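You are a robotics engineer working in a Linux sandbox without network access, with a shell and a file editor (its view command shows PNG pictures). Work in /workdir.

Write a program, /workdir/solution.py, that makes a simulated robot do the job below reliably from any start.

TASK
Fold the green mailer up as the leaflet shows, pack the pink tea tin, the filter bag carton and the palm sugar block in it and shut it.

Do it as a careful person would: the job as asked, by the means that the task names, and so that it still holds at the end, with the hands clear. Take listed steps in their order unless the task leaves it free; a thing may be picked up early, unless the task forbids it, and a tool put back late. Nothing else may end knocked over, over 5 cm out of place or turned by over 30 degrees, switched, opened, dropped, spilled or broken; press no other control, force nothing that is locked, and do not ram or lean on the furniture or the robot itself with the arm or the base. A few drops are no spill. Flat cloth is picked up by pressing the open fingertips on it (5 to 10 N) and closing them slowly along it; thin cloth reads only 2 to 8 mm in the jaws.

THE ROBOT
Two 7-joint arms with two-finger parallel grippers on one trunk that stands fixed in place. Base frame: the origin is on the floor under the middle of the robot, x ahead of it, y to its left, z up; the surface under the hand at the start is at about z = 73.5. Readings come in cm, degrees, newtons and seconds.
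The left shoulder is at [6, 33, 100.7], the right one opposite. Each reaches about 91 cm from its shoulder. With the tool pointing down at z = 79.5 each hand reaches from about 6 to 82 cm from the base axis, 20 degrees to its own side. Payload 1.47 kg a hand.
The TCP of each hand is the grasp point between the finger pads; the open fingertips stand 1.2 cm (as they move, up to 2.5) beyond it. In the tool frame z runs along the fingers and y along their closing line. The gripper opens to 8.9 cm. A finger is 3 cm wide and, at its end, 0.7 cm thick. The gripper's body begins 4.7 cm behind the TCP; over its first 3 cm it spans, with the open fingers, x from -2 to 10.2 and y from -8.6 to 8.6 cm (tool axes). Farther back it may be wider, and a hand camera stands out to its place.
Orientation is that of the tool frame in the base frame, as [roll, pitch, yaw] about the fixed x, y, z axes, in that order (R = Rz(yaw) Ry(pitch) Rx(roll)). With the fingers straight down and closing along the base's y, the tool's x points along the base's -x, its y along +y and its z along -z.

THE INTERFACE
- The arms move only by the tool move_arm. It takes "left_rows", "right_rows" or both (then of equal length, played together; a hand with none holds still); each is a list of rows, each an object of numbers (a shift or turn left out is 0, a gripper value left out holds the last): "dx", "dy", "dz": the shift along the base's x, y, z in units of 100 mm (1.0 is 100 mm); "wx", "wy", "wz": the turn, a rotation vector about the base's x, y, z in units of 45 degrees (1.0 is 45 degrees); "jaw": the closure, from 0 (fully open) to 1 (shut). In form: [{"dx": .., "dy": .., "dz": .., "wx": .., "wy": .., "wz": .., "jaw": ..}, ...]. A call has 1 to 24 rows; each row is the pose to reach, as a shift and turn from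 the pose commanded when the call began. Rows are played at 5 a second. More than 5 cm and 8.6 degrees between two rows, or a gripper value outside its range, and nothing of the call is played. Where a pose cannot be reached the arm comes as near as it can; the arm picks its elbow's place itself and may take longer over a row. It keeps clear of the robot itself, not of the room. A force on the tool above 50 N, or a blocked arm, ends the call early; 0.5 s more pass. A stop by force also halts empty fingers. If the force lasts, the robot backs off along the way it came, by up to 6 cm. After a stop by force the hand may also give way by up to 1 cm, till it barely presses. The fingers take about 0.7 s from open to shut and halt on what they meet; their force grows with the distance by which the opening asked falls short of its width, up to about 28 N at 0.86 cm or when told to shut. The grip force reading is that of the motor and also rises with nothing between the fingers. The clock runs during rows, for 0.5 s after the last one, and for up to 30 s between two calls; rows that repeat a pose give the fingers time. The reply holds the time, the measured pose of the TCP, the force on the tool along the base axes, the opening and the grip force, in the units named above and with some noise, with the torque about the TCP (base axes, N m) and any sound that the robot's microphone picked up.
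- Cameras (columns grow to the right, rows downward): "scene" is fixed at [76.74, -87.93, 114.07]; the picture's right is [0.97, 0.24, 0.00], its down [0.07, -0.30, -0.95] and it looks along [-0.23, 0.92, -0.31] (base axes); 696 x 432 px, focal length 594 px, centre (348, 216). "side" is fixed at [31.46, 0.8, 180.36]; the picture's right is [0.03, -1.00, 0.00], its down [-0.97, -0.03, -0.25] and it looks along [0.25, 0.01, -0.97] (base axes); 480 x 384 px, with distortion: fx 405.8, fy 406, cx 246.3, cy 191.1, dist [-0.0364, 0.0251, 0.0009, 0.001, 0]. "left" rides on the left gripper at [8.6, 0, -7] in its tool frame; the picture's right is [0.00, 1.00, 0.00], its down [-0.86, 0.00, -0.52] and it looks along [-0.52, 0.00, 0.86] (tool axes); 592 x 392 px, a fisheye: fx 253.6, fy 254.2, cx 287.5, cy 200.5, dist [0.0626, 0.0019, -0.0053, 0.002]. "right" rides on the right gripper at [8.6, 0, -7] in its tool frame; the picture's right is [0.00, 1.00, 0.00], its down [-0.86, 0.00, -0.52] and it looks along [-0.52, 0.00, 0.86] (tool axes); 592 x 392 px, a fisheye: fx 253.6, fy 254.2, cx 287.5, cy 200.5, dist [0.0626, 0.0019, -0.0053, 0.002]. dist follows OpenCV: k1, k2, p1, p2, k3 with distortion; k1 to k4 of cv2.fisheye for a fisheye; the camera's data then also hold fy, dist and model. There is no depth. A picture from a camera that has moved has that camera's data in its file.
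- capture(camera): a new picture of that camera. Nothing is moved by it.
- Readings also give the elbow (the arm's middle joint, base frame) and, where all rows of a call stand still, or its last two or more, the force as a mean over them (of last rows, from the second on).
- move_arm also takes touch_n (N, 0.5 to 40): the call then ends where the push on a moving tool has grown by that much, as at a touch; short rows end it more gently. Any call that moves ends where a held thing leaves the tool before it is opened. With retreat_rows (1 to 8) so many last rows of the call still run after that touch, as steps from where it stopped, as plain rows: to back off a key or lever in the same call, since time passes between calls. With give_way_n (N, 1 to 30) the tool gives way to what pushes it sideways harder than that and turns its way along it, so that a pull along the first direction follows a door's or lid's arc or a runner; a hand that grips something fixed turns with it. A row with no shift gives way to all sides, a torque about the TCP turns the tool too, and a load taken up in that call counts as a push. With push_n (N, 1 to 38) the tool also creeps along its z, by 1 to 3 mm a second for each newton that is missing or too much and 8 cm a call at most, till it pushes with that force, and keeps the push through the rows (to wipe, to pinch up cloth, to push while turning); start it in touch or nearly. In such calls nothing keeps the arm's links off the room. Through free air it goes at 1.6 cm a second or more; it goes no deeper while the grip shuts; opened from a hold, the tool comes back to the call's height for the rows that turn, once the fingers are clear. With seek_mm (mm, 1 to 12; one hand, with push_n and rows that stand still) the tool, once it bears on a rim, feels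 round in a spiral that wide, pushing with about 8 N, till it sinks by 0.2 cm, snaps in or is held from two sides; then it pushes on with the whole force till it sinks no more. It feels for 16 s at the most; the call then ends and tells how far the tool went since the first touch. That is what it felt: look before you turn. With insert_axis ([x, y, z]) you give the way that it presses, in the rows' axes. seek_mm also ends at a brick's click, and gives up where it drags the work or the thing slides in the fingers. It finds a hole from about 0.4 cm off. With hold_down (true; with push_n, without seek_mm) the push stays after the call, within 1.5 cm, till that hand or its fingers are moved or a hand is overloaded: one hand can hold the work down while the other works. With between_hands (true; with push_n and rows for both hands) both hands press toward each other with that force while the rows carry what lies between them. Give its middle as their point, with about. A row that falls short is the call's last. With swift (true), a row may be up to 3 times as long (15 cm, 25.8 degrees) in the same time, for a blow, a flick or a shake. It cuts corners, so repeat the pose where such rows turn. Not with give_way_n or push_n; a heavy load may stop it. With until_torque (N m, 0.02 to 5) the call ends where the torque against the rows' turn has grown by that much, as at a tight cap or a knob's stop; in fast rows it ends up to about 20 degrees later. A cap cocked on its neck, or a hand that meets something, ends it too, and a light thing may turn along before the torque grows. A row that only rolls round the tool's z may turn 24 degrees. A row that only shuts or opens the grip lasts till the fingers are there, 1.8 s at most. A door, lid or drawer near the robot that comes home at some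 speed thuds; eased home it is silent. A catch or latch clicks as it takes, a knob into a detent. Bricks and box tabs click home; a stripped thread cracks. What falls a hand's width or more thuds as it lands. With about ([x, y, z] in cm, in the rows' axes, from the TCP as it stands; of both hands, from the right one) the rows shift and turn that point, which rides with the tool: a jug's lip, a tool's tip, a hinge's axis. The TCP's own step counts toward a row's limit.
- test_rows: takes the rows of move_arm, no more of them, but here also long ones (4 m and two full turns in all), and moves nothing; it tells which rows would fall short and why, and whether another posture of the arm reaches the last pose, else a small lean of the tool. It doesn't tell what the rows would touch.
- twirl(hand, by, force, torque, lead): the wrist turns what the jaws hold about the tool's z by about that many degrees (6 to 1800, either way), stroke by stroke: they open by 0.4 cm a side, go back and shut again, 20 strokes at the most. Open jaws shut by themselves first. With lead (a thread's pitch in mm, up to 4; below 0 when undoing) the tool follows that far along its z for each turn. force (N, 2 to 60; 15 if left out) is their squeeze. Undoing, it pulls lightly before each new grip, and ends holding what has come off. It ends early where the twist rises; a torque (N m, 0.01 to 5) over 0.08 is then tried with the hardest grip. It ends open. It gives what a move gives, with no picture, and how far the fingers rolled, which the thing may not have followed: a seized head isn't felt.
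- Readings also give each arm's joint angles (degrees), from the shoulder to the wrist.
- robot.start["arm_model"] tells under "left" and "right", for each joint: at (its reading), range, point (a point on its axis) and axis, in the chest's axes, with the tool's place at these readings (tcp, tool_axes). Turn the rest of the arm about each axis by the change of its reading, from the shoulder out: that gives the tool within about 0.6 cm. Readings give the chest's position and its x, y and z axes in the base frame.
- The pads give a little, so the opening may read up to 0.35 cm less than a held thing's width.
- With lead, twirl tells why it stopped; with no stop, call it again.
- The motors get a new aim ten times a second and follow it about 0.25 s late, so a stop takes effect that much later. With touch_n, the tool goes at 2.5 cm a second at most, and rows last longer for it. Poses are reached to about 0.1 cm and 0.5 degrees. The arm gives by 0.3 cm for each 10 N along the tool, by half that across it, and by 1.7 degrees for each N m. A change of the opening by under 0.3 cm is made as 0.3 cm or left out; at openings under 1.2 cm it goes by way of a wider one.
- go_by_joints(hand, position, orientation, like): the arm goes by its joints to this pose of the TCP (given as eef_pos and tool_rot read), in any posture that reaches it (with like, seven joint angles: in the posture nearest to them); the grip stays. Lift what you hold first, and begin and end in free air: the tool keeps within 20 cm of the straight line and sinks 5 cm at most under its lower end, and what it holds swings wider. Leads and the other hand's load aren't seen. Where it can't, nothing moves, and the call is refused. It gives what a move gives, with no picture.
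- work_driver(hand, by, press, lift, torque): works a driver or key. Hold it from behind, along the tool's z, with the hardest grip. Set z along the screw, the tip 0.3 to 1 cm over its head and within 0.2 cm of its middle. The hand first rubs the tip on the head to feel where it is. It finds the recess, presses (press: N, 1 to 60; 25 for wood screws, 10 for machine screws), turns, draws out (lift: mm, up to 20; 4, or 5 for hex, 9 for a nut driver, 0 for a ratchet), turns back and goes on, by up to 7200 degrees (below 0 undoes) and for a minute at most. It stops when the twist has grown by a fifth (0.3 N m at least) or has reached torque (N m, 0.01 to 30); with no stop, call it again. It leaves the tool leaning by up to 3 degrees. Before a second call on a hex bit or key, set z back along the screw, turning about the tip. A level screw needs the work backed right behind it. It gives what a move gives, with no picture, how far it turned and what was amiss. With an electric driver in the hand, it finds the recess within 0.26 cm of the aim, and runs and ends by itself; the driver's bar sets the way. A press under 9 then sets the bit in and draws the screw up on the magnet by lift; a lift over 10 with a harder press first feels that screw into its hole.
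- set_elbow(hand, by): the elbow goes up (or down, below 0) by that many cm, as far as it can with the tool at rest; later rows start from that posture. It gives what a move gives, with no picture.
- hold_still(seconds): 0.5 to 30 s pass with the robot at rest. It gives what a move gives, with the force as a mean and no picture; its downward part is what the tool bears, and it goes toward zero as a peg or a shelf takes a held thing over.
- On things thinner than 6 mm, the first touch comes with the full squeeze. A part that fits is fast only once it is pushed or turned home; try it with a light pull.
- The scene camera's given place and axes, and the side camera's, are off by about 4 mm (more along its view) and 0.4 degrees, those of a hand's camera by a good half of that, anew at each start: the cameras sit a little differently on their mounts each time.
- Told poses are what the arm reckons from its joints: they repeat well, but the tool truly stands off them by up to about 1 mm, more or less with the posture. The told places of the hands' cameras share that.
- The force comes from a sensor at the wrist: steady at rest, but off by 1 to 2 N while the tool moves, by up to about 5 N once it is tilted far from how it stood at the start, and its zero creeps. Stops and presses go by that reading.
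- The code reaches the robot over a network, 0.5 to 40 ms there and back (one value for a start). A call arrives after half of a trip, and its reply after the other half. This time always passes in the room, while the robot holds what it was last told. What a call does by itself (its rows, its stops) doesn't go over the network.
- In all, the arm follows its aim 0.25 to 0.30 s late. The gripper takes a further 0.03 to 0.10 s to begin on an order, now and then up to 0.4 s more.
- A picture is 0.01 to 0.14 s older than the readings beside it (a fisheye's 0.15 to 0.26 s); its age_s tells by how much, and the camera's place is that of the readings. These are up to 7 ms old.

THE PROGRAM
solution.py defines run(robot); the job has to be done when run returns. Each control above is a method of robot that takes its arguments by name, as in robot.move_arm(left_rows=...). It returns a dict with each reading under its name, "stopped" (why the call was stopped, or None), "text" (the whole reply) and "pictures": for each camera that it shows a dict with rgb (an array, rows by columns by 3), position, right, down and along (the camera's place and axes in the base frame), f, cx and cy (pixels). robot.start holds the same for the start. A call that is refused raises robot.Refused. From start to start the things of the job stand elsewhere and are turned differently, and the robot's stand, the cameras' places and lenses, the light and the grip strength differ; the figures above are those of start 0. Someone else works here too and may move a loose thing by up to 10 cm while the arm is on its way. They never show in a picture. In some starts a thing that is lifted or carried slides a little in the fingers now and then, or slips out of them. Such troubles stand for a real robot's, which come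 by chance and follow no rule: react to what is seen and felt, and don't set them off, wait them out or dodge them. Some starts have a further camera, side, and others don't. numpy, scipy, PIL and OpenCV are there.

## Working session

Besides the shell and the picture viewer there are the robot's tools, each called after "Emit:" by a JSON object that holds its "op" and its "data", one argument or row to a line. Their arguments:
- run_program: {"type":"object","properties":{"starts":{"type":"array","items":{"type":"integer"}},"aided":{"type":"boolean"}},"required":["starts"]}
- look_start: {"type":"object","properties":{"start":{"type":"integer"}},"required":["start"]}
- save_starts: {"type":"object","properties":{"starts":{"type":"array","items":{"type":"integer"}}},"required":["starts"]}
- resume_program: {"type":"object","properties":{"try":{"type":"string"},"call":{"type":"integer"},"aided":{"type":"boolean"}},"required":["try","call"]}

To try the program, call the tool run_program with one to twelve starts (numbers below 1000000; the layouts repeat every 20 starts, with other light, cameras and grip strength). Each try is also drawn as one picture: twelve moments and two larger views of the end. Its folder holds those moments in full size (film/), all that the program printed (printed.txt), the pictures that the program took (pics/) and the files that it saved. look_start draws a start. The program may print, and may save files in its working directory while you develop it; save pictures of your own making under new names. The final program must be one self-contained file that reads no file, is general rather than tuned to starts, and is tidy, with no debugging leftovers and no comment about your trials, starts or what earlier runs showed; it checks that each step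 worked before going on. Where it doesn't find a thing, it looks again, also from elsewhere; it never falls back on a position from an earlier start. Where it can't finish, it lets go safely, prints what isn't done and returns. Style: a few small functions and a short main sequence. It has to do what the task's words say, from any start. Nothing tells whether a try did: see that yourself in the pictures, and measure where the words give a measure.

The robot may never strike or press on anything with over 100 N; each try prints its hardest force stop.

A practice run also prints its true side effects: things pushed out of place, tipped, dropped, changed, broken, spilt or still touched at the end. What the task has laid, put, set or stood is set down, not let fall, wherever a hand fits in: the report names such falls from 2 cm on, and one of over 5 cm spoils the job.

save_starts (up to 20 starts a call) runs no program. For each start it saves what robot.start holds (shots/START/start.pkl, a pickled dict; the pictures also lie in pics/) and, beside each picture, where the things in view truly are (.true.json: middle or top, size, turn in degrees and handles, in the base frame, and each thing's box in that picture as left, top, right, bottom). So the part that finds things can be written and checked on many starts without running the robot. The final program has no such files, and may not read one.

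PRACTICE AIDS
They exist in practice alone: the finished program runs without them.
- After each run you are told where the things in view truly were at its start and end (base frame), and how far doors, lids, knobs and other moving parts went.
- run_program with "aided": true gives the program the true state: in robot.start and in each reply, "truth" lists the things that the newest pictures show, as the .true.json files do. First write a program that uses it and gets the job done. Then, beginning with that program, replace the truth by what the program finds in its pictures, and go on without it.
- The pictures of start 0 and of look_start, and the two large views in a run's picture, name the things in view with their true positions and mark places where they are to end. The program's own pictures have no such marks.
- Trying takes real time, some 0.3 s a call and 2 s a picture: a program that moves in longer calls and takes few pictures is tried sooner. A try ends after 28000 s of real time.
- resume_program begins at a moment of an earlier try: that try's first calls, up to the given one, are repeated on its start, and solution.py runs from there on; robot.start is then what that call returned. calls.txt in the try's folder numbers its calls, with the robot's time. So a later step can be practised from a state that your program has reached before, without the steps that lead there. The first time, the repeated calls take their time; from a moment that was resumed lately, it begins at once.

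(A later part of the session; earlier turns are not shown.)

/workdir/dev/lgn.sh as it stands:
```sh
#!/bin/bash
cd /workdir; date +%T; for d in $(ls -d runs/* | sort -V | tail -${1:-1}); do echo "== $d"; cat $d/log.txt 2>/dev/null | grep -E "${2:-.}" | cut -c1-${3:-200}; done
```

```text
truly, parts that move: green mailer right front ear turns from 90 (shut) to 0 (open) degrees: -0 at the start, -30 to 148.7 on the way, 89.5 at the end; green mailer front wall turns from 90 (shut) to 0 (open) degrees: 0 at the start, 0 to 147.6 on the way, 89.2 at the end; green mailer right inner wall turns from 90 (shut) to 0 (open) degrees: 0 at the start, 0 to 108.4 on the way, 89.4 at the end; green mailer right outer wall turns from 90 (shut) to 0 (open) degrees: -0 at the start, -0 to 90.4 on the way, 89.6 at the end; green mailer right wall top turns from 90 (shut) to 0 (open) degrees: 0 at the start, -0.1 to 98.1 on the way, 90 at the end; green mailer left front ear turns from 90 (shut) to 0 (open) degrees: -0 at the start, -30 to 150.7 on the way, 89.5 at the end; green mailer right back ear turns from 90 (shut) to 0 (open) degrees: 0 at the start, -44.7 to 160.8 on the way, 89.5 at the end; green mailer back wall turns from 90 (shut) to 0 (open) degrees: -0 at the start, -0.2 to 152.7 on the way, 91.2 at the end

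start 52: the program ran to its end; ended at 784 s after 481 calls; force stops 0; side effects: none; picture: runs/068_start52/film.png
truly, at the start (base frame, cm): green mailer middle [49.6, 13.2, 73.6], turned 67.0 degrees; pink tea tin middle [60.2, -12.9, 75.4], turned -179.0 degrees; green mailer inside top [49.2, 13.4, 73.8], turned 67.0 degrees; filter bag carton middle [59.7, -21.8, 75.3], turned 172.0 degrees; palm sugar block middle [59.2, -30.8, 75.3], turned 180.0 degrees; green mailer back wall middle [41.2, 16.8, 73.6], turned to -0.0 degrees (shut 90.0, open 0.0); green mailer left back ear middle [36.8, 6.1, 73.6], turned to 0.0 degrees (shut 90.0, open 0.0); green mailer left outer wall middle [44.6, 1.7, 73.6], turned to -0.0 degrees (shut 90.0, open 0.0); green mailer lid middle [33.1, 20.3, 73.6], turned to -0.0 degrees (shut 90.0, open 0.0); green mailer front wall middle [57.8, 9.6, 73.6], turned to 0.0 degrees (shut 90.0, open 0.0); green mailer right back ear middle [46.0, 27.4, 73.6], turned to 0.0 degrees (shut 90.0, open 0.0); green mailer left wall top middle [43.2, -1.5, 73.6], turned to 0.0 degrees (shut 90.0, open 0.0); green mailer right outer wall middle [54.5, 24.7, 73.6], turned to -0.0 degrees (shut 90.0, open 0.0); green mailer left lid wing middle [28.8, 10.7, 73.6], turned to 0.0 degrees (shut 90.0, open 0.0); green mailer left front ear middle [53.1, -1.0, 73.6], turned to -0.0 degrees (shut 90.0, open 0.0); green mailer left inner wall middle [41.9, -4.6, 73.6], turned to 0.0 degrees (shut 90.0, open 0.0)
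truly, at the end (base frame, cm): green mailer middle [48.1, 18.6, 73.6], turned -92.0 degrees; pink tea tin middle [51.0, 16.9, 74.8], turned 91.0 degrees; green mailer inside top [48.5, 18.5, 73.8], turned -92.0 degrees; filter bag carton middle [45.9, 17.2, 75.6], turned -92.0 degrees; green mailer right wall top middle [47.9, 9.5, 80.0], turned to 89.2 degrees (shut 90.0, open 0.0); green mailer left wall top middle [48.4, 27.6, 79.9], turned to 92.8 degrees (shut 90.0, open 0.0); green mailer right lid wing middle [48.0, 10.3, 77.4], turned to 89.0 degrees (shut 90.0, open 0.0); green mailer right outer wall middle [47.9, 9.2, 76.8], turned to 89.6 degrees (shut 90.0, open 0.0); green mailer right inner wall middle [47.9, 9.9, 76.9], turned to 90.1 degrees (shut 90.0, open 0.0); green mailer left lid wing middle [48.4, 26.8, 77.4], turned to 89.0 degrees (shut 90.0, open 0.0); green mailer lid middle [48.2, 18.6, 79.8], turned to 91.0 degrees (shut 90.0, open 0.0); green mailer left front ear middle [45.1, 27.7, 76.7], turned to 89.5 degrees (shut 90.0, open 0.0); green mailer left outer wall middle [48.4, 27.9, 76.8], turned to 89.6 degrees (shut 90.0, open 0.0); green mailer left inner wall middle [48.4, 27.2, 76.8], turned to 86.5 degrees (shut 90.0, open 0.0); green mailer right back ear middle [51.1, 9.5, 76.6], turned to 89.5 degrees (shut 90.0, open 0.0); green mailer left back ear middle [51.6, 27.5, 76.6], turned to 89.5 degrees (shut 90.0, open 0.0)
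truly, parts that move: green mailer back wall turns from 90 (shut) to 0 (open) degrees: -0 at the start, -0 to 151.9 on the way, 90.7 at the end; green mailer left back ear turns from 90 (shut) to 0 (open) degrees: 0 at the start, -42.3 to 153.5 on the way, 89.5 at the end; green mailer left outer wall turns from 90 (shut) to 0 (open) degrees: -0 at the start, -0.8 to 90.4 on the way, 89.6 at the end; green mailer lid turns from 90 (shut) to 0 (open) degrees: -0 at the start, -25.1 to 91 on the way, 91 at the end; green mailer front wall turns from 90 (shut) to 0 (open) degrees: 0 at the start, 0 to 151.4 on the way, 89.7 at the end; green mailer right back ear turns from 90 (shut) to 0 (open) degrees: 0 at the start, -42.3 to 160 on the way, 89.5 at the end; green mailer left wall top turns from 90 (shut) to 0 (open) degrees: 0 at the start, -0.6 to 97.4 on the way, 92.8 at the end; green mailer right outer wall turns from 90 (shut) to 0 (open) degrees: -0 at the start, -0 to 90.4 on the way, 89.6 at the end

start 59: the program ran to its end; ended at 685 s after 403 calls; force stops 0; side effects: none; picture: runs/068_start59/film.png
truly, at the start (base frame, cm): green mailer middle [41.4, 22.1, 73.6], turned -40.0 degrees; pink tea tin middle [62.0, -19.5, 75.4], turned -13.0 degrees; green mailer inside top [41.7, 22.4, 73.8], turned -40.0 degrees; filter bag carton middle [64.7, -10.9, 75.3], turned -22.0 degrees; palm sugar block middle [67.3, -2.3, 75.3], turned -14.0 degrees; green mailer right back ear middle [56.1, 21.5, 73.6], turned to 0.0 degrees (shut 90.0, open 0.0); green mailer right outer wall middle [51.0, 14.1, 73.6], turned to -0.0 degrees (shut 90.0, open 0.0); green mailer back wall middle [47.3, 29.0, 73.6], turned to -0.0 degrees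 (shut 90.0, open 0.0); green mailer right wall top middle [53.7, 11.8, 73.6], turned to 0.0 degrees (shut 90.0, open 0.0); green mailer right inner wall middle [56.3, 9.6, 73.6], turned to 0.0 degrees (shut 90.0, open 0.0); green mailer right front ear middle [44.6, 7.8, 73.6], turned to -0.0 degrees (shut 90.0, open 0.0); green mailer right lid wing middle [61.1, 29.1, 73.6], turned to 0.0 degrees (shut 90.0, open 0.0); green mailer front wall middle [35.7, 15.2, 73.6], turned to 0.0 degrees (shut 90.0, open 0.0); green mailer lid middle [53.0, 35.8, 73.6], turned to -0.0 degrees (shut 90.0, open 0.0); green mailer left back ear middle [38.2, 36.4, 73.6], turned to 0.0 degrees (shut 90.0, open 0.0); green mailer left outer wall middle [31.8, 30.1, 73.6], turned to -0.0 degrees (shut 90.0, open 0.0)
truly, at the end (base frame, cm): green mailer middle [48.0, 19.2, 73.6], turned -91.0 degrees; pink tea tin middle [51.0, 17.8, 74.8], turned 89.0 degrees; green mailer inside top [48.4, 19.2, 73.8], turned -91.0 degrees; filter bag carton middle [45.7, 17.9, 74.7], turned 90.0 degrees; palm sugar block middle [48.4, 25.0, 74.7], turned 177.0 degrees; green mailer right wall top middle [47.8, 10.2, 79.9], turned to 91.0 degrees (shut 90.0, open 0.0); green mailer left wall top middle [48.2, 28.3, 79.9], turned to 92.9 degrees (shut 90.0, open 0.0); green mailer right lid wing middle [47.9, 11.0, 77.4], turned to 89.1 degrees (shut 90.0, open 0.0); green mailer right front ear middle [44.5, 10.3, 76.7], turned to 89.5 degrees (shut 90.0, open 0.0); green mailer right outer wall middle [47.8, 9.9, 76.8], turned to 89.6 degrees (shut 90.0, open 0.0); green mailer right inner wall middle [47.8, 10.6, 76.8], turned to 88.4 degrees (shut 90.0, open 0.0); green mailer left lid wing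 middle [48.3, 27.4, 77.4], turned to 90.0 degrees (shut 90.0, open 0.0); green mailer left front ear middle [44.9, 28.3, 76.7], turned to 89.5 degrees (shut 90.0, open 0.0); green mailer left outer wall middle [48.2, 28.6, 76.8], turned to 89.6 degrees (shut 90.0, open 0.0); green mailer left inner wall middle [48.2, 27.9, 76.8], turned to 86.5 degrees (shut 90.0, open 0.0); green mailer lid middle [48.1, 19.2, 79.8], turned to 91.1 degrees (shut 90.0, open 0.0)
truly, parts that move: green mailer right back ear turns from 90 (shut) to 0 (open) degrees: 0 at the start, -46.8 to 158.8 on the way, 89.5 at the end; green mailer right outer wall turns from 90 (shut) to 0 (open) degrees: -0 at the start, -0 to 90.4 on the way, 89.6 at the end; green mailer back wall turns from 90 (shut) to 0 (open) degrees: -0 at the start, -0 to 153.2 on the way, 90.8 at the end; green mailer right wall top turns from 90 (shut) to 0 (open) degrees: 0 at the start, -0.1 to 98 on the way, 91 at the end; green mailer right inner wall turns from 90 (shut) to 0 (open) degrees: 0 at the start, 0 to 109.7 on the way, 88.4 at the end; green mailer right front ear turns from 90 (shut) to 0 (open) degrees: -0 at the start, -30.7 to 149.7 on the way, 89.5 at the end; green mailer right lid wing turns from 90 (shut) to 0 (open) degrees: 0 at the start, -1.6 to 152.5 on the way, 89.1 at the end; green mailer front wall turns from 90 (shut) to 0 (open) degrees: 0 at the start, 0 to 147.7 on the way, 89.6 at the end

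start 60: the program ran to its end; ended at 668 s after 402 calls; force stops 0; side effects: none; picture: runs/068_start60/film.png
truly, at the start (base frame, cm): green mailer middle [50.1, 0.3, 73.6], turned 23.0 degrees; pink tea tin middle [73.7, -24.1, 75.4], turned 98.0 degrees; green mailer inside top [50.0, 0.7, 73.8], turned 23.0 degrees; filter bag carton middle [64.8, -24.8, 75.3], turned 89.0 degrees; palm sugar block middle [55.8, -25.4, 75.3], turned 97.0 degrees; green mailer lid middle [43.1, 16.9, 73.6], turned to -0.0 degrees (shut 90.0, open 0.0); green mailer back wall middle [46.6, 8.7, 73.6], turned to -0.0 degrees (shut 90.0, open 0.0); green mailer left lid wing middle [33.4, 12.8, 73.6], turned to 0.0 degrees (shut 90.0, open 0.0); green mailer right lid wing middle [52.8, 21.0, 73.6], turned to 0.0 degrees (shut 90.0, open 0.0); green mailer left back ear middle [35.9, 4.0, 73.6], turned to 0.0 degrees (shut 90.0, open 0.0); green mailer tuck flap middle [39.8, 24.7, 73.6], turned to -0.0 degrees (shut 90.0, open 0.0); green mailer right back ear middle [57.3, 13.1, 73.6], turned to 0.0 degrees (shut 90.0, open 0.0); green mailer left outer wall middle [38.6, -4.5, 73.6], turned to -0.0 degrees (shut 90.0, open 0.0); green mailer right outer wall middle [61.6, 5.2, 73.6], turned to -0.0 degrees (shut 90.0, open 0.0); green mailer left front ear middle [42.9, -12.4, 73.6], turned to -0.0 degrees (shut 90.0, open 0.0); green mailer left wall top middle [35.4, -5.9, 73.6], turned to -0.0 degrees (shut 90.0, open 0.0)
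truly, at the end (base frame, cm): green mailer middle [47.8, 15.2, 73.6], turned -91.0 degrees; pink tea tin middle [50.7, 13.6, 74.8], turned -92.0 degrees; green mailer inside top [48.2, 15.2, 73.8], turned -91.0 degrees; filter bag carton middle [45.5, 13.8, 74.7], turned -91.0 degrees; palm sugar block middle [48.4, 20.9, 74.7], turned 176.0 degrees; green mailer right wall top middle [47.7, 6.2, 79.9], turned to 93.4 degrees (shut 90.0, open 0.0); green mailer left wall top middle [47.9, 24.2, 79.9], turned to 92.7 degrees (shut 90.0, open 0.0); green mailer right lid wing middle [47.7, 7.0, 77.5], turned to 89.0 degrees (shut 90.0, open 0.0); green mailer right outer wall middle [47.7, 5.8, 76.8], turned to 89.6 degrees (shut 90.0, open 0.0); green mailer right front ear middle [44.4, 6.2, 76.7], turned to 89.5 degrees (shut 90.0, open 0.0); green mailer right inner wall middle [47.7, 6.6, 76.8], turned to 86.0 degrees (shut 90.0, open 0.0); green mailer left lid wing middle [48.0, 23.4, 77.5], turned to 90.3 degrees (shut 90.0, open 0.0); green mailer lid middle [47.9, 15.2, 79.8], turned to 90.4 degrees (shut 90.0, open 0.0); green mailer left front ear middle [44.6, 24.3, 76.7], turned to 89.5 degrees (shut 90.0, open 0.0); green mailer left outer wall middle [48.0, 24.5, 76.8], turned to 89.6 degrees (shut 90.0, open 0.0); green mailer right back ear middle [50.9, 6.1, 76.6], turned to 89.5 degrees (shut 90.0, open 0.0)
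truly, parts that move: green mailer lid turns from 90 (shut) to 0 (open) degrees: -0 at the start, -25.9 to 90.4 on the way, 90.4 at the end; green mailer back wall turns from 90 (shut) to 0 (open) degrees: -0 at the start, -0 to 152 on the way, 90.9 at the end; green mailer left lid wing turns from 90 (shut) to 0 (open) degrees: 0 at the start, 0 to 154.8 on the way, 90.3 at the end; green mailer right lid wing turns from 90 (shut) to 0 (open) degrees: 0 at the start, -1.8 to 148.1 on the way, 89 at the end; green mailer left back ear turns from 90 (shut) to 0 (open) degrees: 0 at the start, -42.4 to 151.6 on the way, 89.5 at the end; green mailer tuck flap turns from 90 (shut) to 0 (open) degrees: -0 at the start, -0 to 109.2 on the way, 89.3 at the end; green mailer right back ear turns from 90 (shut) to 0 (open) degrees: 0 at the start, -42.4 to 159.5 on the way, 89.5 at the end; green mailer left outer wall turns from 90 (shut) to 0 (open) degrees: -0 at the start, -0 to 90.4 on the way, 89.6 at the end

start 61: the program ran to its end; ended at 666 s after 419 calls; force stops 1, the hardest at 50 N; side effects: none; picture: runs/068_start61/film.png
truly, at the start (base frame, cm): green mailer middle [43.9, 12.2, 73.6], turned -126.0 degrees; pink tea tin middle [61.8, -27.3, 75.4], turned 61.0 degrees; green mailer inside top [44.2, 12.0, 73.8], turned -126.0 degrees; filter bag carton middle [54.2, -22.4, 75.3], turned 52.0 degrees; palm sugar block middle [46.6, -17.6, 75.3], turned 60.0 degrees; green mailer left outer wall middle [51.2, 22.4, 73.6], turned to -0.0 degrees (shut 90.0, open 0.0); green mailer left wall top middle [53.2, 25.2, 73.6], turned to 0.0 degrees (shut 90.0, open 0.0); green mailer left back ear middle [57.9, 16.4, 73.6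], turned to 0.0 degrees (shut 90.0, open 0.0); green mailer left inner wall middle [55.2, 28.0, 73.6], turned to 0.0 degrees (shut 90.0, open 0.0); green mailer left front ear middle [43.5, 26.9, 73.6], turned to -0.0 degrees (shut 90.0, open 0.0); green mailer back wall middle [51.2, 6.9, 73.6], turned to -0.0 degrees (shut 90.0, open 0.0); green mailer front wall middle [36.6, 17.5, 73.6], turned to 0.0 degrees (shut 90.0, open 0.0); green mailer left lid wing middle [64.6, 10.2, 73.6], turned to 0.0 degrees (shut 90.0, open 0.0); green mailer lid middle [58.4, 1.7, 73.6], turned to -0.0 degrees (shut 90.0, open 0.0); green mailer right outer wall middle [36.5, 2.1, 73.6], turned to -0.0 degrees (shut 90.0, open 0.0); green mailer right back ear middle [44.3, -2.4, 73.6], turned to 0.0 degrees (shut 90.0, open 0.0)
truly, at the end (base frame, cm): green mailer middle [49.2, 17.7, 73.6], turned -91.0 degrees; pink tea tin middle [52.1, 16.4, 74.8], turned 90.0 degrees; green mailer inside top [49.6, 17.7, 73.8], turned -91.0 degrees; filter bag carton middle [46.7, 16.4, 74.7], turned 88.0 degrees; palm sugar block middle [49.2, 23.8, 74.7], turned 177.0 degrees; green mailer tuck flap middle [45.7, 17.7, 88.9], turned to 63.6 degrees (shut 90.0, open 0.0); green mailer right lid wing middle [49.7, 9.4, 83.4], turned to 87.0 degrees (shut 90.0, open 0.0); green mailer lid middle [51.7, 17.7, 84.7], turned to 34.0 degrees (shut 90.0, open 0.0); green mailer right wall top middle [49.1, 8.7, 80.0], turned to 89.6 degrees (shut 90.0, open 0.0); green mailer right outer wall middle [49.1, 8.3, 76.8], turned to 89.6 degrees (shut 90.0, open 0.0); green mailer right inner wall middle [49.1, 9.0, 76.9], turned to 89.7 degrees (shut 90.0, open 0.0); green mailer right front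 ear middle [45.8, 8.7, 76.7], turned to 89.5 degrees (shut 90.0, open 0.0); green mailer right back ear middle [52.3, 8.6, 76.6], turned to 89.5 degrees (shut 90.0, open 0.0); green mailer left lid wing middle [49.8, 25.9, 83.4], turned to 90.3 degrees (shut 90.0, open 0.0); green mailer front wall middle [43.3, 17.7, 76.8], turned to 89.6 degrees (shut 90.0, open 0.0); green mailer back wall middle [55.0, 17.6, 76.8], turned to 90.8 degrees (shut 90.0, open 0.0)
truly, parts that move: green mailer left outer wall turns from 90 (shut) to 0 (open) degrees: -0 at the start, -0.1 to 90.4 on the way, 89.6 at the end; green mailer left wall top turns from 90 (shut) to 0 (open) degrees: 0 at the start, -0.6 to 97.9 on the way, 92.5 at the end; green mailer left back ear turns from 90 (shut) to 0 (open) degrees: 0 at the start, -50.3 to 153.1 on the way, 89.5 at the end; green mailer left inner wall turns from 90 (shut) to 0 (open) degrees: 0 at the start, 0 to 110.3 on the way, 86.8 at the end; green mailer left front ear turns from 90 (shut) to 0 (open) degrees: -0 at the start, -57.3 to 151.8 on the way, 89.5 at the end; green mailer back wall turns from 90 (shut) to 0 (open) degrees: -0 at the start, -0.1 to 154 on the way, 90.8 at the end; green mailer front wall turns from 90 (shut) to 0 (open) degrees: 0 at the start, 0 to 154.6 on the way, 89.6 at the end; green mailer left lid wing turns from 90 (shut) to 0 (open) degrees: 0 at the start, 0 to 154.8 on the way, 90.3 at the end

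start 62: the program ran to its end; ended at 630 s after 377 calls; force stops 0; side effects: none; picture: runs/068_start62/film.png
truly, at the start (base frame, cm): green mailer middle [48.7, 16.5, 73.6], turned -83.0 degrees; pink tea tin middle [64.9, -24.9, 75.4], turned 68.0 degrees; green mailer inside top [49.1, 16.6, 73.8], turned -83.0 degrees; filter bag carton middle [56.8, -20.9, 75.3], turned 59.0 degrees; palm sugar block middle [48.8, -16.9, 75.3], turned 67.0 degrees; order board middle [56.8, -20.9, 73.9], turned 64.0 degrees; green mailer front wall middle [39.7, 15.4, 73.6], turned to 0.0 degrees (shut 90.0, open 0.0); green mailer left front ear middle [38.4, 27.0, 73.6], turned to -0.0 degrees (shut 90.0, open 0.0); green mailer right front ear middle [41.3, 3.9, 73.6], turned to -0.0 degrees (shut 90.0, open 0.0); green mailer left outer wall middle [47.2, 28.9, 73.6], turned to -0.0 degrees (shut 90.0, open 0.0); green mailer right outer wall middle [50.2, 4.1, 73.6], turned to -0.0 degrees (shut 90.0, open 0.0); green mailer back wall middle [57.7, 17.6, 73.6], turned to -0.0 degrees (shut 90.0, open 0.0); green mailer left wall top middle [46.7, 32.4, 73.6], turned to 0.0 degrees (shut 90.0, open 0.0); green mailer right wall top middle [50.7, 0.7, 73.6], turned to 0.0 degrees (shut 90.0, open 0.0); green mailer left back ear middle [56.1, 29.2, 73.6], turned to 0.0 degrees (shut 90.0, open 0.0); green mailer right back ear middle [59.0, 6.1, 73.6], turned to 0.0 degrees (shut 90.0, open 0.0)
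truly, at the end (base frame, cm): green mailer middle [47.4, 18.7, 73.6], turned -92.0 degrees; pink tea tin middle [50.3, 17.1, 74.8], turned 87.0 degrees; green mailer inside top [47.8, 18.7, 73.8], turned -92.0 degrees; filter bag carton middle [45.2, 17.5, 74.7], turned 89.0 degrees; palm sugar block middle [47.9, 24.2, 74.7], turned 178.0 degrees; green mailer right wall top middle [47.1, 9.7, 79.9], turned to 93.0 degrees (shut 90.0, open 0.0); green mailer left wall top middle [47.8, 27.7, 79.9], turned to 92.2 degrees (shut 90.0, open 0.0); green mailer right lid wing middle [47.2, 10.4, 77.4], turned to 89.0 degrees (shut 90.0, open 0.0); green mailer right front ear middle [43.8, 9.8, 76.7], turned to 89.5 degrees (shut 90.0, open 0.0); green mailer right outer wall middle [47.1, 9.3, 76.8], turned to 89.6 degrees (shut 90.0, open 0.0); green mailer right inner wall middle [47.1, 10.0, 76.8], turned to 86.4 degrees (shut 90.0, open 0.0); green mailer left lid wing middle [47.8, 26.8, 77.4], turned to 90.8 degrees (shut 90.0, open 0.0); green mailer left outer wall middle [47.8, 28.0, 76.8], turned to 89.6 degrees (shut 90.0, open 0.0); green mailer left front ear middle [44.5, 27.8, 76.7], turned to 89.5 degrees (shut 90.0, open 0.0); green mailer lid middle [47.5, 18.7, 79.8], turned to 90.9 degrees (shut 90.0, open 0.0); green mailer left inner wall middle [47.8, 27.3, 76.8], turned to 87.1 degrees (shut 90.0, open 0.0)
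truly, parts that move: green mailer front wall turns from 90 (shut) to 0 (open) degrees: 0 at the start, 0 to 152.8 on the way, 89.6 at the end; green mailer left front ear turns from 90 (shut) to 0 (open) degrees: -0 at the start, -50.9 to 150.4 on the way, 89.5 at the end; green mailer right front ear turns from 90 (shut) to 0 (open) degrees: -0 at the start, -50.9 to 151.2 on the way, 89.5 at the end; green mailer left outer wall turns from 90 (shut) to 0 (open) degrees: -0 at the start, -0.2 to 90.4 on the way, 89.6 at the end; green mailer right outer wall turns from 90 (shut) to 0 (open) degrees: -0 at the start, -0 to 90.4 on the way, 89.6 at the end; green mailer back wall turns from 90 (shut) to 0 (open) degrees: -0 at the start, -0.1 to 150.8 on the way, 90.8 at the end; green mailer left wall top turns from 90 (shut) to 0 (open) degrees: 0 at the start, -0.5 to 93.6 on the way, 92.2 at the end; green mailer right wall top turns from 90 (shut) to 0 (open) degrees: 0 at the start, -0.1 to 97.9 on the way, 93 at the end

start 63: the program ran to its end; ended at 615 s after 364 calls; force stops 0; side effects: none; picture: runs/068_start63/film.png
truly, at the start (base frame, cm): green mailer middle [40.2, 10.9, 73.6], turned -47.0 degrees; pink tea tin middle [54.0, -26.8, 75.4], turned -98.0 degrees; green mailer inside top [40.5, 11.2, 73.8], turned -47.0 degrees; filter bag carton middle [62.8, -28.6, 75.3], turned -107.0 degrees; palm sugar block middle [71.6, -30.4, 75.3], turned -99.0 degrees; green mailer back wall middle [46.8, 17.1, 73.6], turned to -0.0 degrees (shut 90.0, open 0.0); green mailer right back ear middle [54.7, 8.6, 73.6], turned to 0.0 degrees (shut 90.0, open 0.0); green mailer right outer wall middle [48.8, 1.8, 73.6],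 turned to -0.0 degrees (shut 90.0, open 0.0); green mailer left back ear middle [38.7, 25.5, 73.6], turned to 0.0 degrees (shut 90.0, open 0.0); green mailer lid middle [53.2, 23.2, 73.6], turned to -0.0 degrees (shut 90.0, open 0.0); green mailer front wall middle [33.6, 4.7, 73.6], turned to 0.0 degrees (shut 90.0, open 0.0); green mailer left outer wall middle [31.6, 20.0, 73.6], turned to -0.0 degrees (shut 90.0, open 0.0); green mailer right wall top middle [51.2, -0.7, 73.6], turned to 0.0 degrees (shut 90.0, open 0.0); green mailer right lid wing middle [60.5, 15.6, 73.6], turned to 0.0 degrees (shut 90.0, open 0.0); green mailer left lid wing middle [46.1, 30.9, 73.6], turned to 0.0 degrees (shut 90.0, open 0.0); green mailer left wall top middle [29.2, 22.5, 73.6], turned to 0.0 degrees (shut 90.0, open 0.0)
truly, at the end (base frame, cm): green mailer middle [48.2, 14.6, 73.6], turned -93.0 degrees; pink tea tin middle [51.1, 13.1, 74.8], turned 87.0 degrees; filter bag carton middle [45.8, 13.2, 74.7], turned 87.0 degrees; palm sugar block middle [48.6, 20.4, 74.7], turned -5.0 degrees; green mailer right wall top middle [47.8, 5.6, 79.9], turned to 92.0 degrees (shut 90.0, open 0.0); green mailer left wall top middle [48.6, 23.6, 79.9], turned to 92.6 degrees (shut 90.0, open 0.0); green mailer right lid wing middle [47.9, 6.4, 77.5], turned to 89.0 degrees (shut 90.0, open 0.0); green mailer right outer wall middle [47.8, 5.3, 76.8], turned to 89.6 degrees (shut 90.0, open 0.0); green mailer right front ear middle [44.5, 5.8, 76.7], turned to 89.5 degrees (shut 90.0, open 0.0); green mailer right inner wall middle [47.8, 6.0, 76.8], turned to 87.3 degrees (shut 90.0, open 0.0); green mailer left lid wing middle [48.6, 22.9, 77.5], turned to 89.3 degrees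 (shut 90.0, open 0.0); green mailer lid middle [48.3, 14.6, 79.8], turned to 90.7 degrees (shut 90.0, open 0.0); green mailer left outer wall middle [48.6, 24.0, 76.8], turned to 89.6 degrees (shut 90.0, open 0.0); green mailer left front ear middle [45.3, 23.8, 76.7], turned to 89.5 degrees (shut 90.0, open 0.0); green mailer right back ear middle [51.0, 5.5, 76.6], turned to 89.5 degrees (shut 90.0, open 0.0); green mailer left inner wall middle [48.6, 23.3, 76.8], turned to 86.8 degrees (shut 90.0, open 0.0)
truly, parts that move: green mailer back wall turns from 90 (shut) to 0 (open) degrees: -0 at the start, -0 to 154.5 on the way, 90.7 at the end; green mailer right back ear turns from 90 (shut) to 0 (open) degrees: 0 at the start, -52.4 to 160.1 on the way, 89.5 at the end; green mailer right outer wall turns from 90 (shut) to 0 (open) degrees: -0 at the start, -0 to 90.4 on the way, 89.6 at the end; green mailer left back ear turns from 90 (shut) to 0 (open) degrees: 0 at the start, -52.4 to 154.4 on the way, 89.5 at the end; green mailer lid turns from 90 (shut) to 0 (open) degrees: -0 at the start, -25.3 to 90.7 on the way, 90.7 at the end; green mailer front wall turns from 90 (shut) to 0 (open) degrees: 0 at the start, 0 to 152.3 on the way, 89.7 at the end; green mailer left outer wall turns from 90 (shut) to 0 (open) degrees: -0 at the start, -0.3 to 90.4 on the way, 89.6 at the end; green mailer right wall top turns from 90 (shut) to 0 (open) degrees: 0 at the start, -0.1 to 98 on the way, 92 at the end

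start 65: the program ran to its end; ended at 889 s after 539 calls; force stops 0; side effects: none; picture: runs/068_start65/film.png
truly, at the start (base frame, cm): green mailer middle [47.3, 8.8, 73.6], turned -111.0 degrees; pink tea tin middle [69.1, -17.5, 75.4], turned 171.0 degrees; green mailer inside top [47.7, 8.6, 73.8], turned -111.0 degrees; filter bag carton middle [67.1, -26.3, 75.3], turned 162.0 degrees; palm sugar block middle [65.2, -35.0, 75.3], turned 170.0 degrees; order board middle [67.1, -26.3, 73.9], turned 167.0 degrees; green mailer front wall middle [38.9, 12.0, 73.6], turned to 0.0 degrees (shut 90.0, open 0.0); green mailer right front ear middle [34.8, 1.1, 73.6], turned to -0.0 degrees (shut 90.0, open 0.0); green mailer left front ear middle [43.1, 22.8, 73.6], turned to -0.0 degrees (shut 90.0, open 0.0); green mailer right outer wall middle [42.8, -2.9, 73.6], turned to -0.0 degrees (shut 90.0, open 0.0); green mailer left outer wall middle [51.8, 20.4, 73.6], turned to -0.0 degrees (shut 90.0, open 0.0); green mailer right lid wing middle [60.4, -7.5, 73.6], turned to 0.0 degrees (shut 90.0, open 0.0); green mailer right wall top middle [41.6, -6.2, 73.6], turned to 0.0 degrees (shut 90.0, open 0.0); green mailer back wall middle [55.8, 5.5, 73.6], turned to -0.0 degrees (shut 90.0, open 0.0); green mailer left wall top middle [53.0, 23.7, 73.6], turned to 0.0 degrees (shut 90.0, open 0.0); green mailer right inner wall middle [40.4, -9.4, 73.6], turned to 0.0 degrees (shut 90.0, open 0.0)
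truly, at the end (base frame, cm): green mailer middle [48.1, 16.1, 73.6], turned -91.0 degrees; pink tea tin middle [51.0, 14.7, 74.8], turned -90.0 degrees; green mailer inside top [48.5, 16.1, 73.8], turned -91.0 degrees; filter bag carton middle [45.9, 14.8, 74.7], turned -91.0 degrees; palm sugar block middle [48.5, 21.6, 74.7], turned 178.0 degrees; green mailer right wall top middle [47.9, 7.1, 79.9], turned to 91.7 degrees (shut 90.0, open 0.0); green mailer left wall top middle [48.3, 25.1, 79.9], turned to 93.5 degrees (shut 90.0, open 0.0); green mailer right lid wing middle [48.0, 7.9, 77.4], turned to 89.0 degrees (shut 90.0, open 0.0); green mailer right outer wall middle [47.9, 6.8, 76.8], turned to 89.6 degrees (shut 90.0, open 0.0); green mailer right inner wall middle [47.9, 7.5, 76.8], turned to 87.6 degrees (shut 90.0, open 0.0); green mailer left lid wing middle [48.3, 24.3, 77.4], turned to 89.9 degrees (shut 90.0, open 0.0); green mailer left outer wall middle [48.3, 25.5, 76.8], turned to 89.6 degrees (shut 90.0, open 0.0); green mailer lid middle [48.2, 16.1, 79.8], turned to 90.9 degrees (shut 90.0, open 0.0); green mailer left front ear middle [45.0, 25.2, 76.7], turned to 89.5 degrees (shut 90.0, open 0.0); green mailer left inner wall middle [48.3, 24.7, 76.8], turned to 85.8 degrees (shut 90.0, open 0.0); green mailer right back ear middle [51.2, 7.0, 76.6], turned to 89.5 degrees (shut 90.0, open 0.0)
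truly, parts that move: green mailer front wall turns from 90 (shut) to 0 (open) degrees: 0 at the start, 0 to 152.4 on the way, 89.5 at the end; green mailer right front ear turns from 90 (shut) to 0 (open) degrees: -0 at the start, -49.7 to 150.9 on the way, 89.5 at the end; green mailer left front ear turns from 90 (shut) to 0 (open) degrees: -0 at the start, -49.7 to 149.7 on the way, 89.5 at the end; green mailer right outer wall turns from 90 (shut) to 0 (open) degrees: -0 at the start, -0 to 90.4 on the way, 89.6 at the end; green mailer left outer wall turns from 90 (shut) to 0 (open) degrees: -0 at the start, -0.4 to 90.4 on the way, 89.6 at the end; green mailer right lid wing turns from 90 (shut) to 0 (open) degrees: 0 at the start, -1.6 to 148.4 on the way, 89 at the end; green mailer right wall top turns from 90 (shut) to 0 (open) degrees: 0 at the start, 0 to 98 on the way, 91.7 at the end; green mailer back wall turns from 90 (shut) to 0 (open) degrees: -0 at the start, -0 to 153.2 on the way, 90.9 at the end

start 66: the program ran to its end; ended at 641 s after 378 calls; force stops 0; side effects: none; picture: runs/068_start66/film.png
truly, at the start (base frame, cm): green mailer middle [64.3, 13.6, 73.6], turned 10.0 degrees; pink tea tin middle [67.3, -7.5, 75.4], turned 124.0 degrees; green mailer inside top [64.2, 14.0, 73.8], turned 10.0 degrees; filter bag carton middle [59.5, -12.0, 75.3], turned 115.0 degrees; palm sugar block middle [51.7, -16.5, 75.3], turned 123.0 degrees; order board middle [59.5, -12.0, 73.9], turned 120.0 degrees; green mailer left back ear middle [51.3, 20.4, 73.6], turned to 0.0 degrees (shut 90.0, open 0.0); green mailer left inner wall middle [45.2, 10.2, 73.6], turned to 0.0 degrees (shut 90.0, open 0.0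); green mailer left wall top middle [48.6, 10.8, 73.6], turned to 0.0 degrees (shut 90.0, open 0.0); green mailer left front ear middle [54.5, 2.8, 73.6], turned to -0.0 degrees (shut 90.0, open 0.0); green mailer left outer wall middle [52.0, 11.4, 73.6], turned to -0.0 degrees (shut 90.0, open 0.0); green mailer left lid wing middle [50.8, 29.5, 73.6], turned to 0.0 degrees (shut 90.0, open 0.0); green mailer back wall middle [62.7, 22.6, 73.6], turned to -0.0 degrees (shut 90.0, open 0.0); green mailer lid middle [61.1, 31.3, 73.6], turned to -0.0 degrees (shut 90.0, open 0.0); green mailer front wall middle [65.9, 4.8, 73.6], turned to 0.0 degrees (shut 90.0, open 0.0); green mailer tuck flap middle [59.6, 39.7, 73.6], turned to -0.0 degrees (shut 90.0, open 0.0)
truly, at the end (base frame, cm): green mailer middle [50.7, 16.5, 73.6], turned -92.0 degrees; pink tea tin middle [53.7, 15.1, 74.8], turned -92.0 degrees; green mailer inside top [51.1, 16.5, 73.8], turned -92.0 degrees; filter bag carton middle [48.2, 15.2, 74.7], turned -91.0 degrees; palm sugar block middle [51.3, 21.8, 74.7], turned 178.0 degrees; green mailer right wall top middle [50.5, 7.5, 80.0], turned to 83.2 degrees (shut 90.0, open 0.0); green mailer left wall top middle [51.0, 25.6, 80.0], turned to 85.9 degrees (shut 90.0, open 0.0); green mailer right lid wing middle [50.5, 8.3, 77.4], turned to 89.0 degrees (shut 90.0, open 0.0); green mailer right outer wall middle [50.5, 7.2, 76.8], turned to 89.6 degrees (shut 90.0, open 0.0); green mailer right front ear middle [47.2, 7.6, 76.7], turned to 89.5 degrees (shut 90.0, open 0.0); green mailer right inner wall middle [50.5, 7.9, 76.9], turned to 96.1 degrees (shut 90.0, open 0.0); green mailer left lid wing middle [51.0, 24.8, 77.4], turned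 to 89.5 degrees (shut 90.0, open 0.0); green mailer lid middle [50.8, 16.5, 79.8], turned to 90.8 degrees (shut 90.0, open 0.0); green mailer left front ear middle [47.7, 25.6, 76.7], turned to 89.5 degrees (shut 90.0, open 0.0); green mailer left outer wall middle [51.0, 25.9, 76.8], turned to 89.6 degrees (shut 90.0, open 0.0); green mailer left inner wall middle [51.0, 25.2, 76.9], turned to 93.5 degrees (shut 90.0, open 0.0)
truly, parts that move: green mailer left back ear turns from 90 (shut) to 0 (open) degrees: 0 at the start, -47.1 to 153 on the way, 89.5 at the end; green mailer left inner wall turns from 90 (shut) to 0 (open) degrees: 0 at the start, 0 to 110.2 on the way, 93.5 at the end; green mailer left wall top turns from 90 (shut) to 0 (open) degrees: 0 at the start, -0.6 to 98.2 on the way, 85.9 at the end; green mailer left front ear turns from 90 (shut) to 0 (open) degrees: -0 at the start, -42.7 to 152.8 on the way, 89.5 at the end; green mailer left outer wall turns from 90 (shut) to 0 (open) degrees: -0 at the start, -0.7 to 90.4 on the way, 89.6 at the end; green mailer left lid wing turns from 90 (shut) to 0 (open) degrees: 0 at the start, 0 to 153.7 on the way, 89.5 at the end; green mailer back wall turns from 90 (shut) to 0 (open) degrees: -0 at the start, -0 to 153.3 on the way, 90.9 at the end; green mailer lid turns from 90 (shut) to 0 (open) degrees: -0 at the start, -24.4 to 90.8 on the way, 90.8 at the end

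start 68: the program ran to its end; ended at 601 s after 350 calls; force stops 0; side effects: none; picture: runs/068_start68/film.png
truly, at the start (base frame, cm): green mailer middle [57.3, 7.3, 73.6], turned 7.0 degrees; pink tea tin middle [66.8, -26.2, 75.4], turned 89.0 degrees; green mailer inside top [57.3, 7.7, 73.8], turned 7.0 degrees; filter bag carton middle [57.8, -25.4, 75.3], turned 80.0 degrees; palm sugar block middle [48.8, -24.6, 75.3], turned 88.0 degrees; green mailer left outer wall middle [44.9, 5.9, 73.6], turned to -0.0 degrees (shut 90.0, open 0.0); green mailer left back ear middle [44.8, 14.8, 73.6], turned to 0.0 degrees (shut 90.0, open 0.0); green mailer left wall top middle [41.5, 5.5, 73.6], turned to 0.0 degrees (shut 90.0, open 0.0); green mailer back wall middle [56.3, 16.3, 73.6], turned to -0.0 degrees (shut 90.0, open 0.0); green mailer left front ear middle [46.8, -2.9, 73.6], turned to -0.0 degrees (shut 90.0, open 0.0); green mailer left inner wall middle [38.0, 5.1, 73.6], turned to 0.0 degrees (shut 90.0, open 0.0); green mailer front wall middle [58.4, -1.6, 73.6], turned to 0.0 degrees (shut 90.0, open 0.0); green mailer left lid wing middle [44.8, 24.0, 73.6], turned to 0.0 degrees (shut 90.0, open 0.0); green mailer lid middle [55.2, 25.1, 73.6], turned to -0.0 degrees (shut 90.0, open 0.0); green mailer right outer wall middle [69.7, 8.8, 73.6], turned to -0.0 degrees (shut 90.0, open 0.0); green mailer right back ear middle [67.8, 17.5, 73.6], turned to 0.0 degrees (shut 90.0, open 0.0)
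truly, at the end (base frame, cm): green mailer middle [48.9, 15.2, 73.6], turned -93.0 degrees; pink tea tin middle [51.8, 13.6, 74.8], turned -93.0 degrees; green mailer inside top [49.3, 15.2, 73.8], turned -93.0 degrees; filter bag carton middle [46.4, 13.9, 74.7], turned -92.0 degrees; palm sugar block middle [49.6, 21.0, 74.7], turned 173.0 degrees; green mailer right wall top middle [48.5, 6.2, 80.0], turned to 89.7 degrees (shut 90.0, open 0.0); green mailer left wall top middle [49.3, 24.2, 79.9], turned to 93.1 degrees (shut 90.0, open 0.0); green mailer right lid wing middle [48.6, 7.0, 77.5], turned to 89.0 degrees (shut 90.0, open 0.0); green mailer right front ear middle [45.2, 6.3, 76.7], turned to 89.5 degrees (shut 90.0, open 0.0); green mailer right outer wall middle [48.5, 5.8, 76.8], turned to 89.6 degrees (shut 90.0, open 0.0); green mailer right inner wall middle [48.5, 6.6, 76.9], turned to 89.6 degrees (shut 90.0, open 0.0); green mailer left lid wing middle [49.3, 23.4, 77.5], turned to 89.2 degrees (shut 90.0, open 0.0); green mailer left front ear middle [46.0, 24.3, 76.7], turned to 89.5 degrees (shut 90.0, open 0.0); green mailer left outer wall middle [49.3, 24.5, 76.8], turned to 89.6 degrees (shut 90.0, open 0.0); green mailer lid middle [48.9, 15.2, 79.8], turned to 90.5 degrees (shut 90.0, open 0.0); green mailer left inner wall middle [49.3, 23.8, 76.8], turned to 86.2 degrees (shut 90.0, open 0.0)
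truly, parts that move: green mailer left outer wall turns from 90 (shut) to 0 (open) degrees: -0 at the start, -0 to 90.4 on the way, 89.6 at the end; green mailer left back ear turns from 90 (shut) to 0 (open) degrees: 0 at the start, -44.3 to 153.7 on the way, 89.5 at the end; green mailer left wall top turns from 90 (shut) to 0 (open) degrees: 0 at the start, -0.6 to 97.6 on the way, 93.1 at the end; green mailer back wall turns from 90 (shut) to 0 (open) degrees: -0 at the start, -0 to 152.5 on the way, 91 at the end; green mailer left front ear turns from 90 (shut) to 0 (open) degrees: -0 at the start, -47 to 149.7 on the way, 89.5 at the end; green mailer left inner wall turns from 90 (shut) to 0 (open) degrees: 0 at the start, 0 to 110.5 on the way, 86.2 at the end; green mailer front wall turns from 90 (shut) to 0 (open) degrees: 0 at the start, 0 to 151.7 on the way, 89.4 at the end; green mailer left lid wing turns from 90 (shut) to 0 (open) degrees: 0 at the start, 0 to 153.3 on the way, 89.2 at the end
```

```bash
cd /workdir && dev/lgn.sh 12 "TROUBLE|CRASH|False|  ! |   f |Not done" 190 | grep -v "heard: click"; for d in runs/068_*; do echo "$d $(grep '  goods' $d/log.txt | tail -1)"; done; for s in 54 61; do sed -n '/step fold_wing left/,$p' runs/068_start$s/log.txt | head -24 | cut -c1-170; done
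```

```text
19:32:21
== runs/068_start49
== runs/068_start51
== runs/068_start52
   TROUBLE 282 the mailer is not seen < confirm:538 put:982
   ! 325 move_arm stopped in row 15 (right hand): the held thing left the tool; the commanded pose is now the measured one
   TROUBLE 328 the pink tea tin has slipped from the fingers < put:984 pack:1030
== runs/068_start54
   TROUBLE 202 the palm sugar block lay too close to something < fetch:1018 pack:1030
   TROUBLE 380 stopped in row 7 (right hand): the force on the tool passed its limit at 50 N (the readings are < shut:1097
   TROUBLE 391 the robot refused a call: it found no way there; nothing moved < call:371 call:1162 enter:480 stand_by:658
   TROUBLE 400 the robot refused a call: it found no way there; nothing moved < call:371 call:1162 enter:480 stand_by:658
   TROUBLE 409 the robot refused a call: it found no way there; nothing moved < call:371 call:1162 enter:480 stand_by:658
   TROUBLE 418 the robot refused a call: it found no way there; nothing moved < call:371 call:1162 enter:480 stand_by:658
   TROUBLE 427 the robot refused a call: it found no way there; nothing moved < call:371 call:1162 enter:480 stand_by:658
step shut  False #433
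Not done: shut the lid
== runs/068_start59
== runs/068_start60
   TROUBLE 212 the palm sugar block lay too close to something < fetch:1018 pack:1030
== runs/068_start61
   TROUBLE 286 the robot refused a call: it found no way there; nothing moved < call:371 call:1162 enter:480 stand_by:658
   TROUBLE 360 stopped in row 5 (right hand): the force on the tool passed its limit at 50 N (the readings are < shut:1098
   TROUBLE 371 the robot refused a call: it found no way there; nothing moved < call:371 call:1162 enter:480 stand_by:658
   TROUBLE 380 the robot refused a call: it found no way there; nothing moved < call:371 call:1162 enter:480 stand_by:658
   TROUBLE 389 the robot refused a call: it found no way there; nothing moved < call:371 call:1162 enter:480 stand_by:658
   TROUBLE 398 the robot refused a call: it found no way there; nothing moved < call:371 call:1162 enter:480 stand_by:658
   TROUBLE 407 the robot refused a call: it found no way there; nothing moved < call:371 call:1162 enter:480 stand_by:658
step shut  False #413
Not done: shut the lid
== runs/068_start62
   TROUBLE 290 the robot refused a call: it found no way there; nothing moved < call:371 call:1162 enter:480 stand_by:658
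== runs/068_start63
== runs/068_start65
   ! 206 move_arm stopped in row 4 (right hand): the held thing left the tool; the commanded pose is now the measured one
   TROUBLE 209 the palm sugar block has slipped from the fingers < put:984 pack:1030
   ! 258 move_arm stopped in row 9 (right hand): the held thing left the tool; the commanded pose is now the measured one
   TROUBLE 262 the palm sugar block lay too close to something < fetch:1018 pack:1030
   TROUBLE 293 the palm sugar block has been moved < pick:938 fetch:1013 pack:1030
   TROUBLE 321 the palm sugar block has been moved < pick:938 fetch:1016 pack:1030
   ! 347 move_arm stopped in row 9 (right hand): the held thing left the tool; the commanded pose is now the measured one
   TROUBLE 350 the palm sugar block has slipped from the fingers < put:984 pack:1030
== runs/068_start66
== runs/068_start68
runs/068_start49   goods pa[-5.7,0.6 -3 z0.3] pi[1.5,3.0 0 z0.3] fi[1.5,-2.1 0 z0.3]
runs/068_start51   goods pa[-5.7,0.7 -3 z0.3] pi[1.4,3.1 0 z0.3] fi[1.6,-2.3 0 z0.3]
runs/068_start52   goods pa[-4.1,0.4 2 z0.3] pi[1.5,3.0 -1 z0.3] fi[1.3,-2.1 0 z0.3]
runs/068_start54   goods pa[-5.3,0.3 0 z0.3] pi[1.5,3.0 -1 z0.3] fi[1.4,-2.4 1 z0.3]
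runs/068_start59   goods pa[-5.8,0.4 -2 z0.3] pi[1.5,3.0 0 z0.3] fi[1.4,-2.3 0 z0.3]
runs/068_start60   goods pa[-5.8,0.5 -3 z0.3] pi[1.4,3.0 0 z0.3] fi[1.3,-2.3 0 z0.3]
runs/068_start61   goods pa[-5.9,0.3 -3 z0.3] pi[1.4,3.1 0 z0.3] fi[1.2,-2.3 0 z0.3]
runs/068_start62   goods pa[-5.5,0.4 0 z0.3] pi[1.3,3.1 -1 z0.3] fi[1.2,-2.2 1 z0.3]
runs/068_start63   goods pa[-5.6,0.3 -3 z0.3] pi[1.5,3.0 0 z0.3] fi[1.5,-2.3 0 z0.3]
runs/068_start65   goods pa[-5.6,0.4 -1 z0.3] pi[1.4,3.0 0 z0.3] fi[1.4,-2.1 0 z0.3]
runs/068_start66   goods pa[-5.2,0.4 0 z0.3] pi[1.4,3.1 0 z0.3] fi[1.4,-2.4 0 z0.3]
runs/068_start68   goods pa[-5.7,0.6 -4 z0.3] pi[1.4,3.1 0 z0.3] fi[1.4,-2.3 0 z0.3]
step fold_wing left True #365
#370 614s stand_by [47.9,14.7,-93.5] q0.88 err[0.03,-0.00 0.5]
#373 615s confirm [47.8,14.7,-94.5] q0.88 err[0.03,-0.09 -0.5]
#377 618s shut [47.8,14.8,-93.8] q0.86 err[0.04,-0.07 0.2]
   TROUBLE 380 stopped in row 7 (right hand): the force on the tool passed its limit at 50 N (the readings are < shut:1097
shut: a move fell short: stopped in row 7 (right hand): the force on the tool passed its limit at 50 N (the readings are from after the stop); the commanded pose is now t
#383 627s stop L[4.37,-2.87,11.30] F[-1.1,-2.1,4.9] R[10.21,0.10,5.97] F[3.5,-0.7,3.1]
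#390 634s overview [48.1,14.6,85.0] q0.71 err[-0.18,0.05 179.0] lid=4/29.6
   TROUBLE 391 the robot refused a call: it found no way there; nothing moved < call:371 call:1162 enter:480 stand_by:658
shut: the robot refused a call: it found no way there; nothing moved
#394 638s stop L[-12.04,1.92,28.00] F[0.9,0.2,0.7] R[-34.31,-4.84,38.03] F[-0.7,-0.2,-0.4]
#399 644s overview [48.5,14.8,86.9] q0.68 err[-0.02,-0.33 -179.1] lid=1/29.6
   TROUBLE 400 the robot refused a call: it found no way there; nothing moved < call:371 call:1162 enter:480 stand_by:658
shut: the robot refused a call: it found no way there; nothing moved
#403 649s stop L[-12.06,2.02,27.95] F[1.0,0.2,0.7] R[-43.00,4.22,38.04] F[-0.7,0.3,-0.4]
#408 655s overview [47.9,14.9,85.8] q0.71 err[0.07,0.30 179.8] lid=-7/29.6
   TROUBLE 409 the robot refused a call: it found no way there; nothing moved < call:371 call:1162 enter:480 stand_by:658
shut: the robot refused a call: it found no way there; nothing moved
#412 660s stop L[-12.03,2.03,27.98] F[1.1,0.3,0.6] R[-26.05,-12.08,37.99] F[-0.2,-0.0,-0.3]
#417 666s overview [48.2,14.8,85.9] q0.66 err[0.01,0.04 179.9] lid=4/29.6
   TROUBLE 418 the robot refused a call: it found no way there; nothing moved < call:371 call:1162 enter:480 stand_by:658
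shut: the robot refused a call: it found no way there; nothing moved
#421 670s stop L[-12.03,2.02,28.01] F[0.5,0.7,0.9] R[-34.60,-4.33,38.00] F[-0.8,0.2,-0.3]
#426 676s overview [48.5,14.8,87.0] q0.68 err[-0.01,-0.31 -179.0] lid=1/29.6
step fold_wing left True #344
#349 591s stand_by [48.1,17.6,-93.1] q0.93 err[-0.13,-0.03 -0.1]
#352 593s confirm [48.2,17.6,-92.9] q0.82 err[-0.07,0.06 0.1]
#356 596s shut [48.1,17.7,-92.6] q0.87 err[-0.17,0.04 0.4]
   TROUBLE 360 stopped in row 5 (right hand): the force on the tool passed its limit at 50 N (the readings are < shut:1098
shut: a move fell short: stopped in row 5 (right hand): the force on the tool passed its limit at 50 N (the readings are from after the stop); the commanded pose is now t
#363 606s stop L[4.43,-3.42,9.62] F[-1.1,-0.1,1.5] R[10.07,0.22,6.15] F[1.5,-0.2,0.4]
#370 613s overview [49.1,17.8,89.0] q0.66 err[0.10,0.07 -180.0] lid=2/34.0
   TROUBLE 371 the robot refused a call: it found no way there; nothing moved < call:371 call:1162 enter:480 stand_by:658
shut: the robot refused a call: it found no way there; nothing moved
#374 618s stop L[-12.07,1.98,27.93] F[0.4,-0.1,-0.1] R[-37.74,-1.51,38.05] F[-0.0,0.3,0.0]
#379 625s overview [49.2,17.8,89.2] q0.77 err[0.11,-0.05 -179.8] lid=-2/34.0
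   TROUBLE 380 the robot refused a call: it found no way there; nothing moved < call:371 call:1162 enter:480 stand_by:658
shut: the robot refused a call: it found no way there; nothing moved
#383 630s stop L[-12.03,1.99,27.99] F[0.2,-0.2,-0.3] R[-45.84,6.61,37.96] F[-0.0,0.4,-0.1]
#388 638s overview [49.0,17.8,89.3] q0.73 err[0.10,0.19 -179.7] lid=4/34.0
   TROUBLE 389 the robot refused a call: it found no way there; nothing moved < call:371 call:1162 enter:480 stand_by:658
shut: the robot refused a call: it found no way there; nothing moved
#392 642s stop L[-12.03,2.03,27.99] F[0.3,-0.5,-0.5] R[-29.76,-9.31,37.98] F[-0.1,0.3,0.0]
#397 649s overview [49.1,17.8,89.5] q0.66 err[0.12,0.10 -179.5] lid=2/34.0
   TROUBLE 398 the robot refused a call: it found no way there; nothing moved < call:371 call:1162 enter:480 stand_by:658
shut: the robot refused a call: it found no way there; nothing moved
#401 653s stop L[-12.07,2.02,28.01] F[0.3,-0.2,-0.2] R[-37.86,-1.25,38.02] F[-0.1,0.3,0.1]
#406 660s overview [49.3,17.9,89.1] q0.75 err[0.17,-0.05 -179.9] lid=-2/34.0
```

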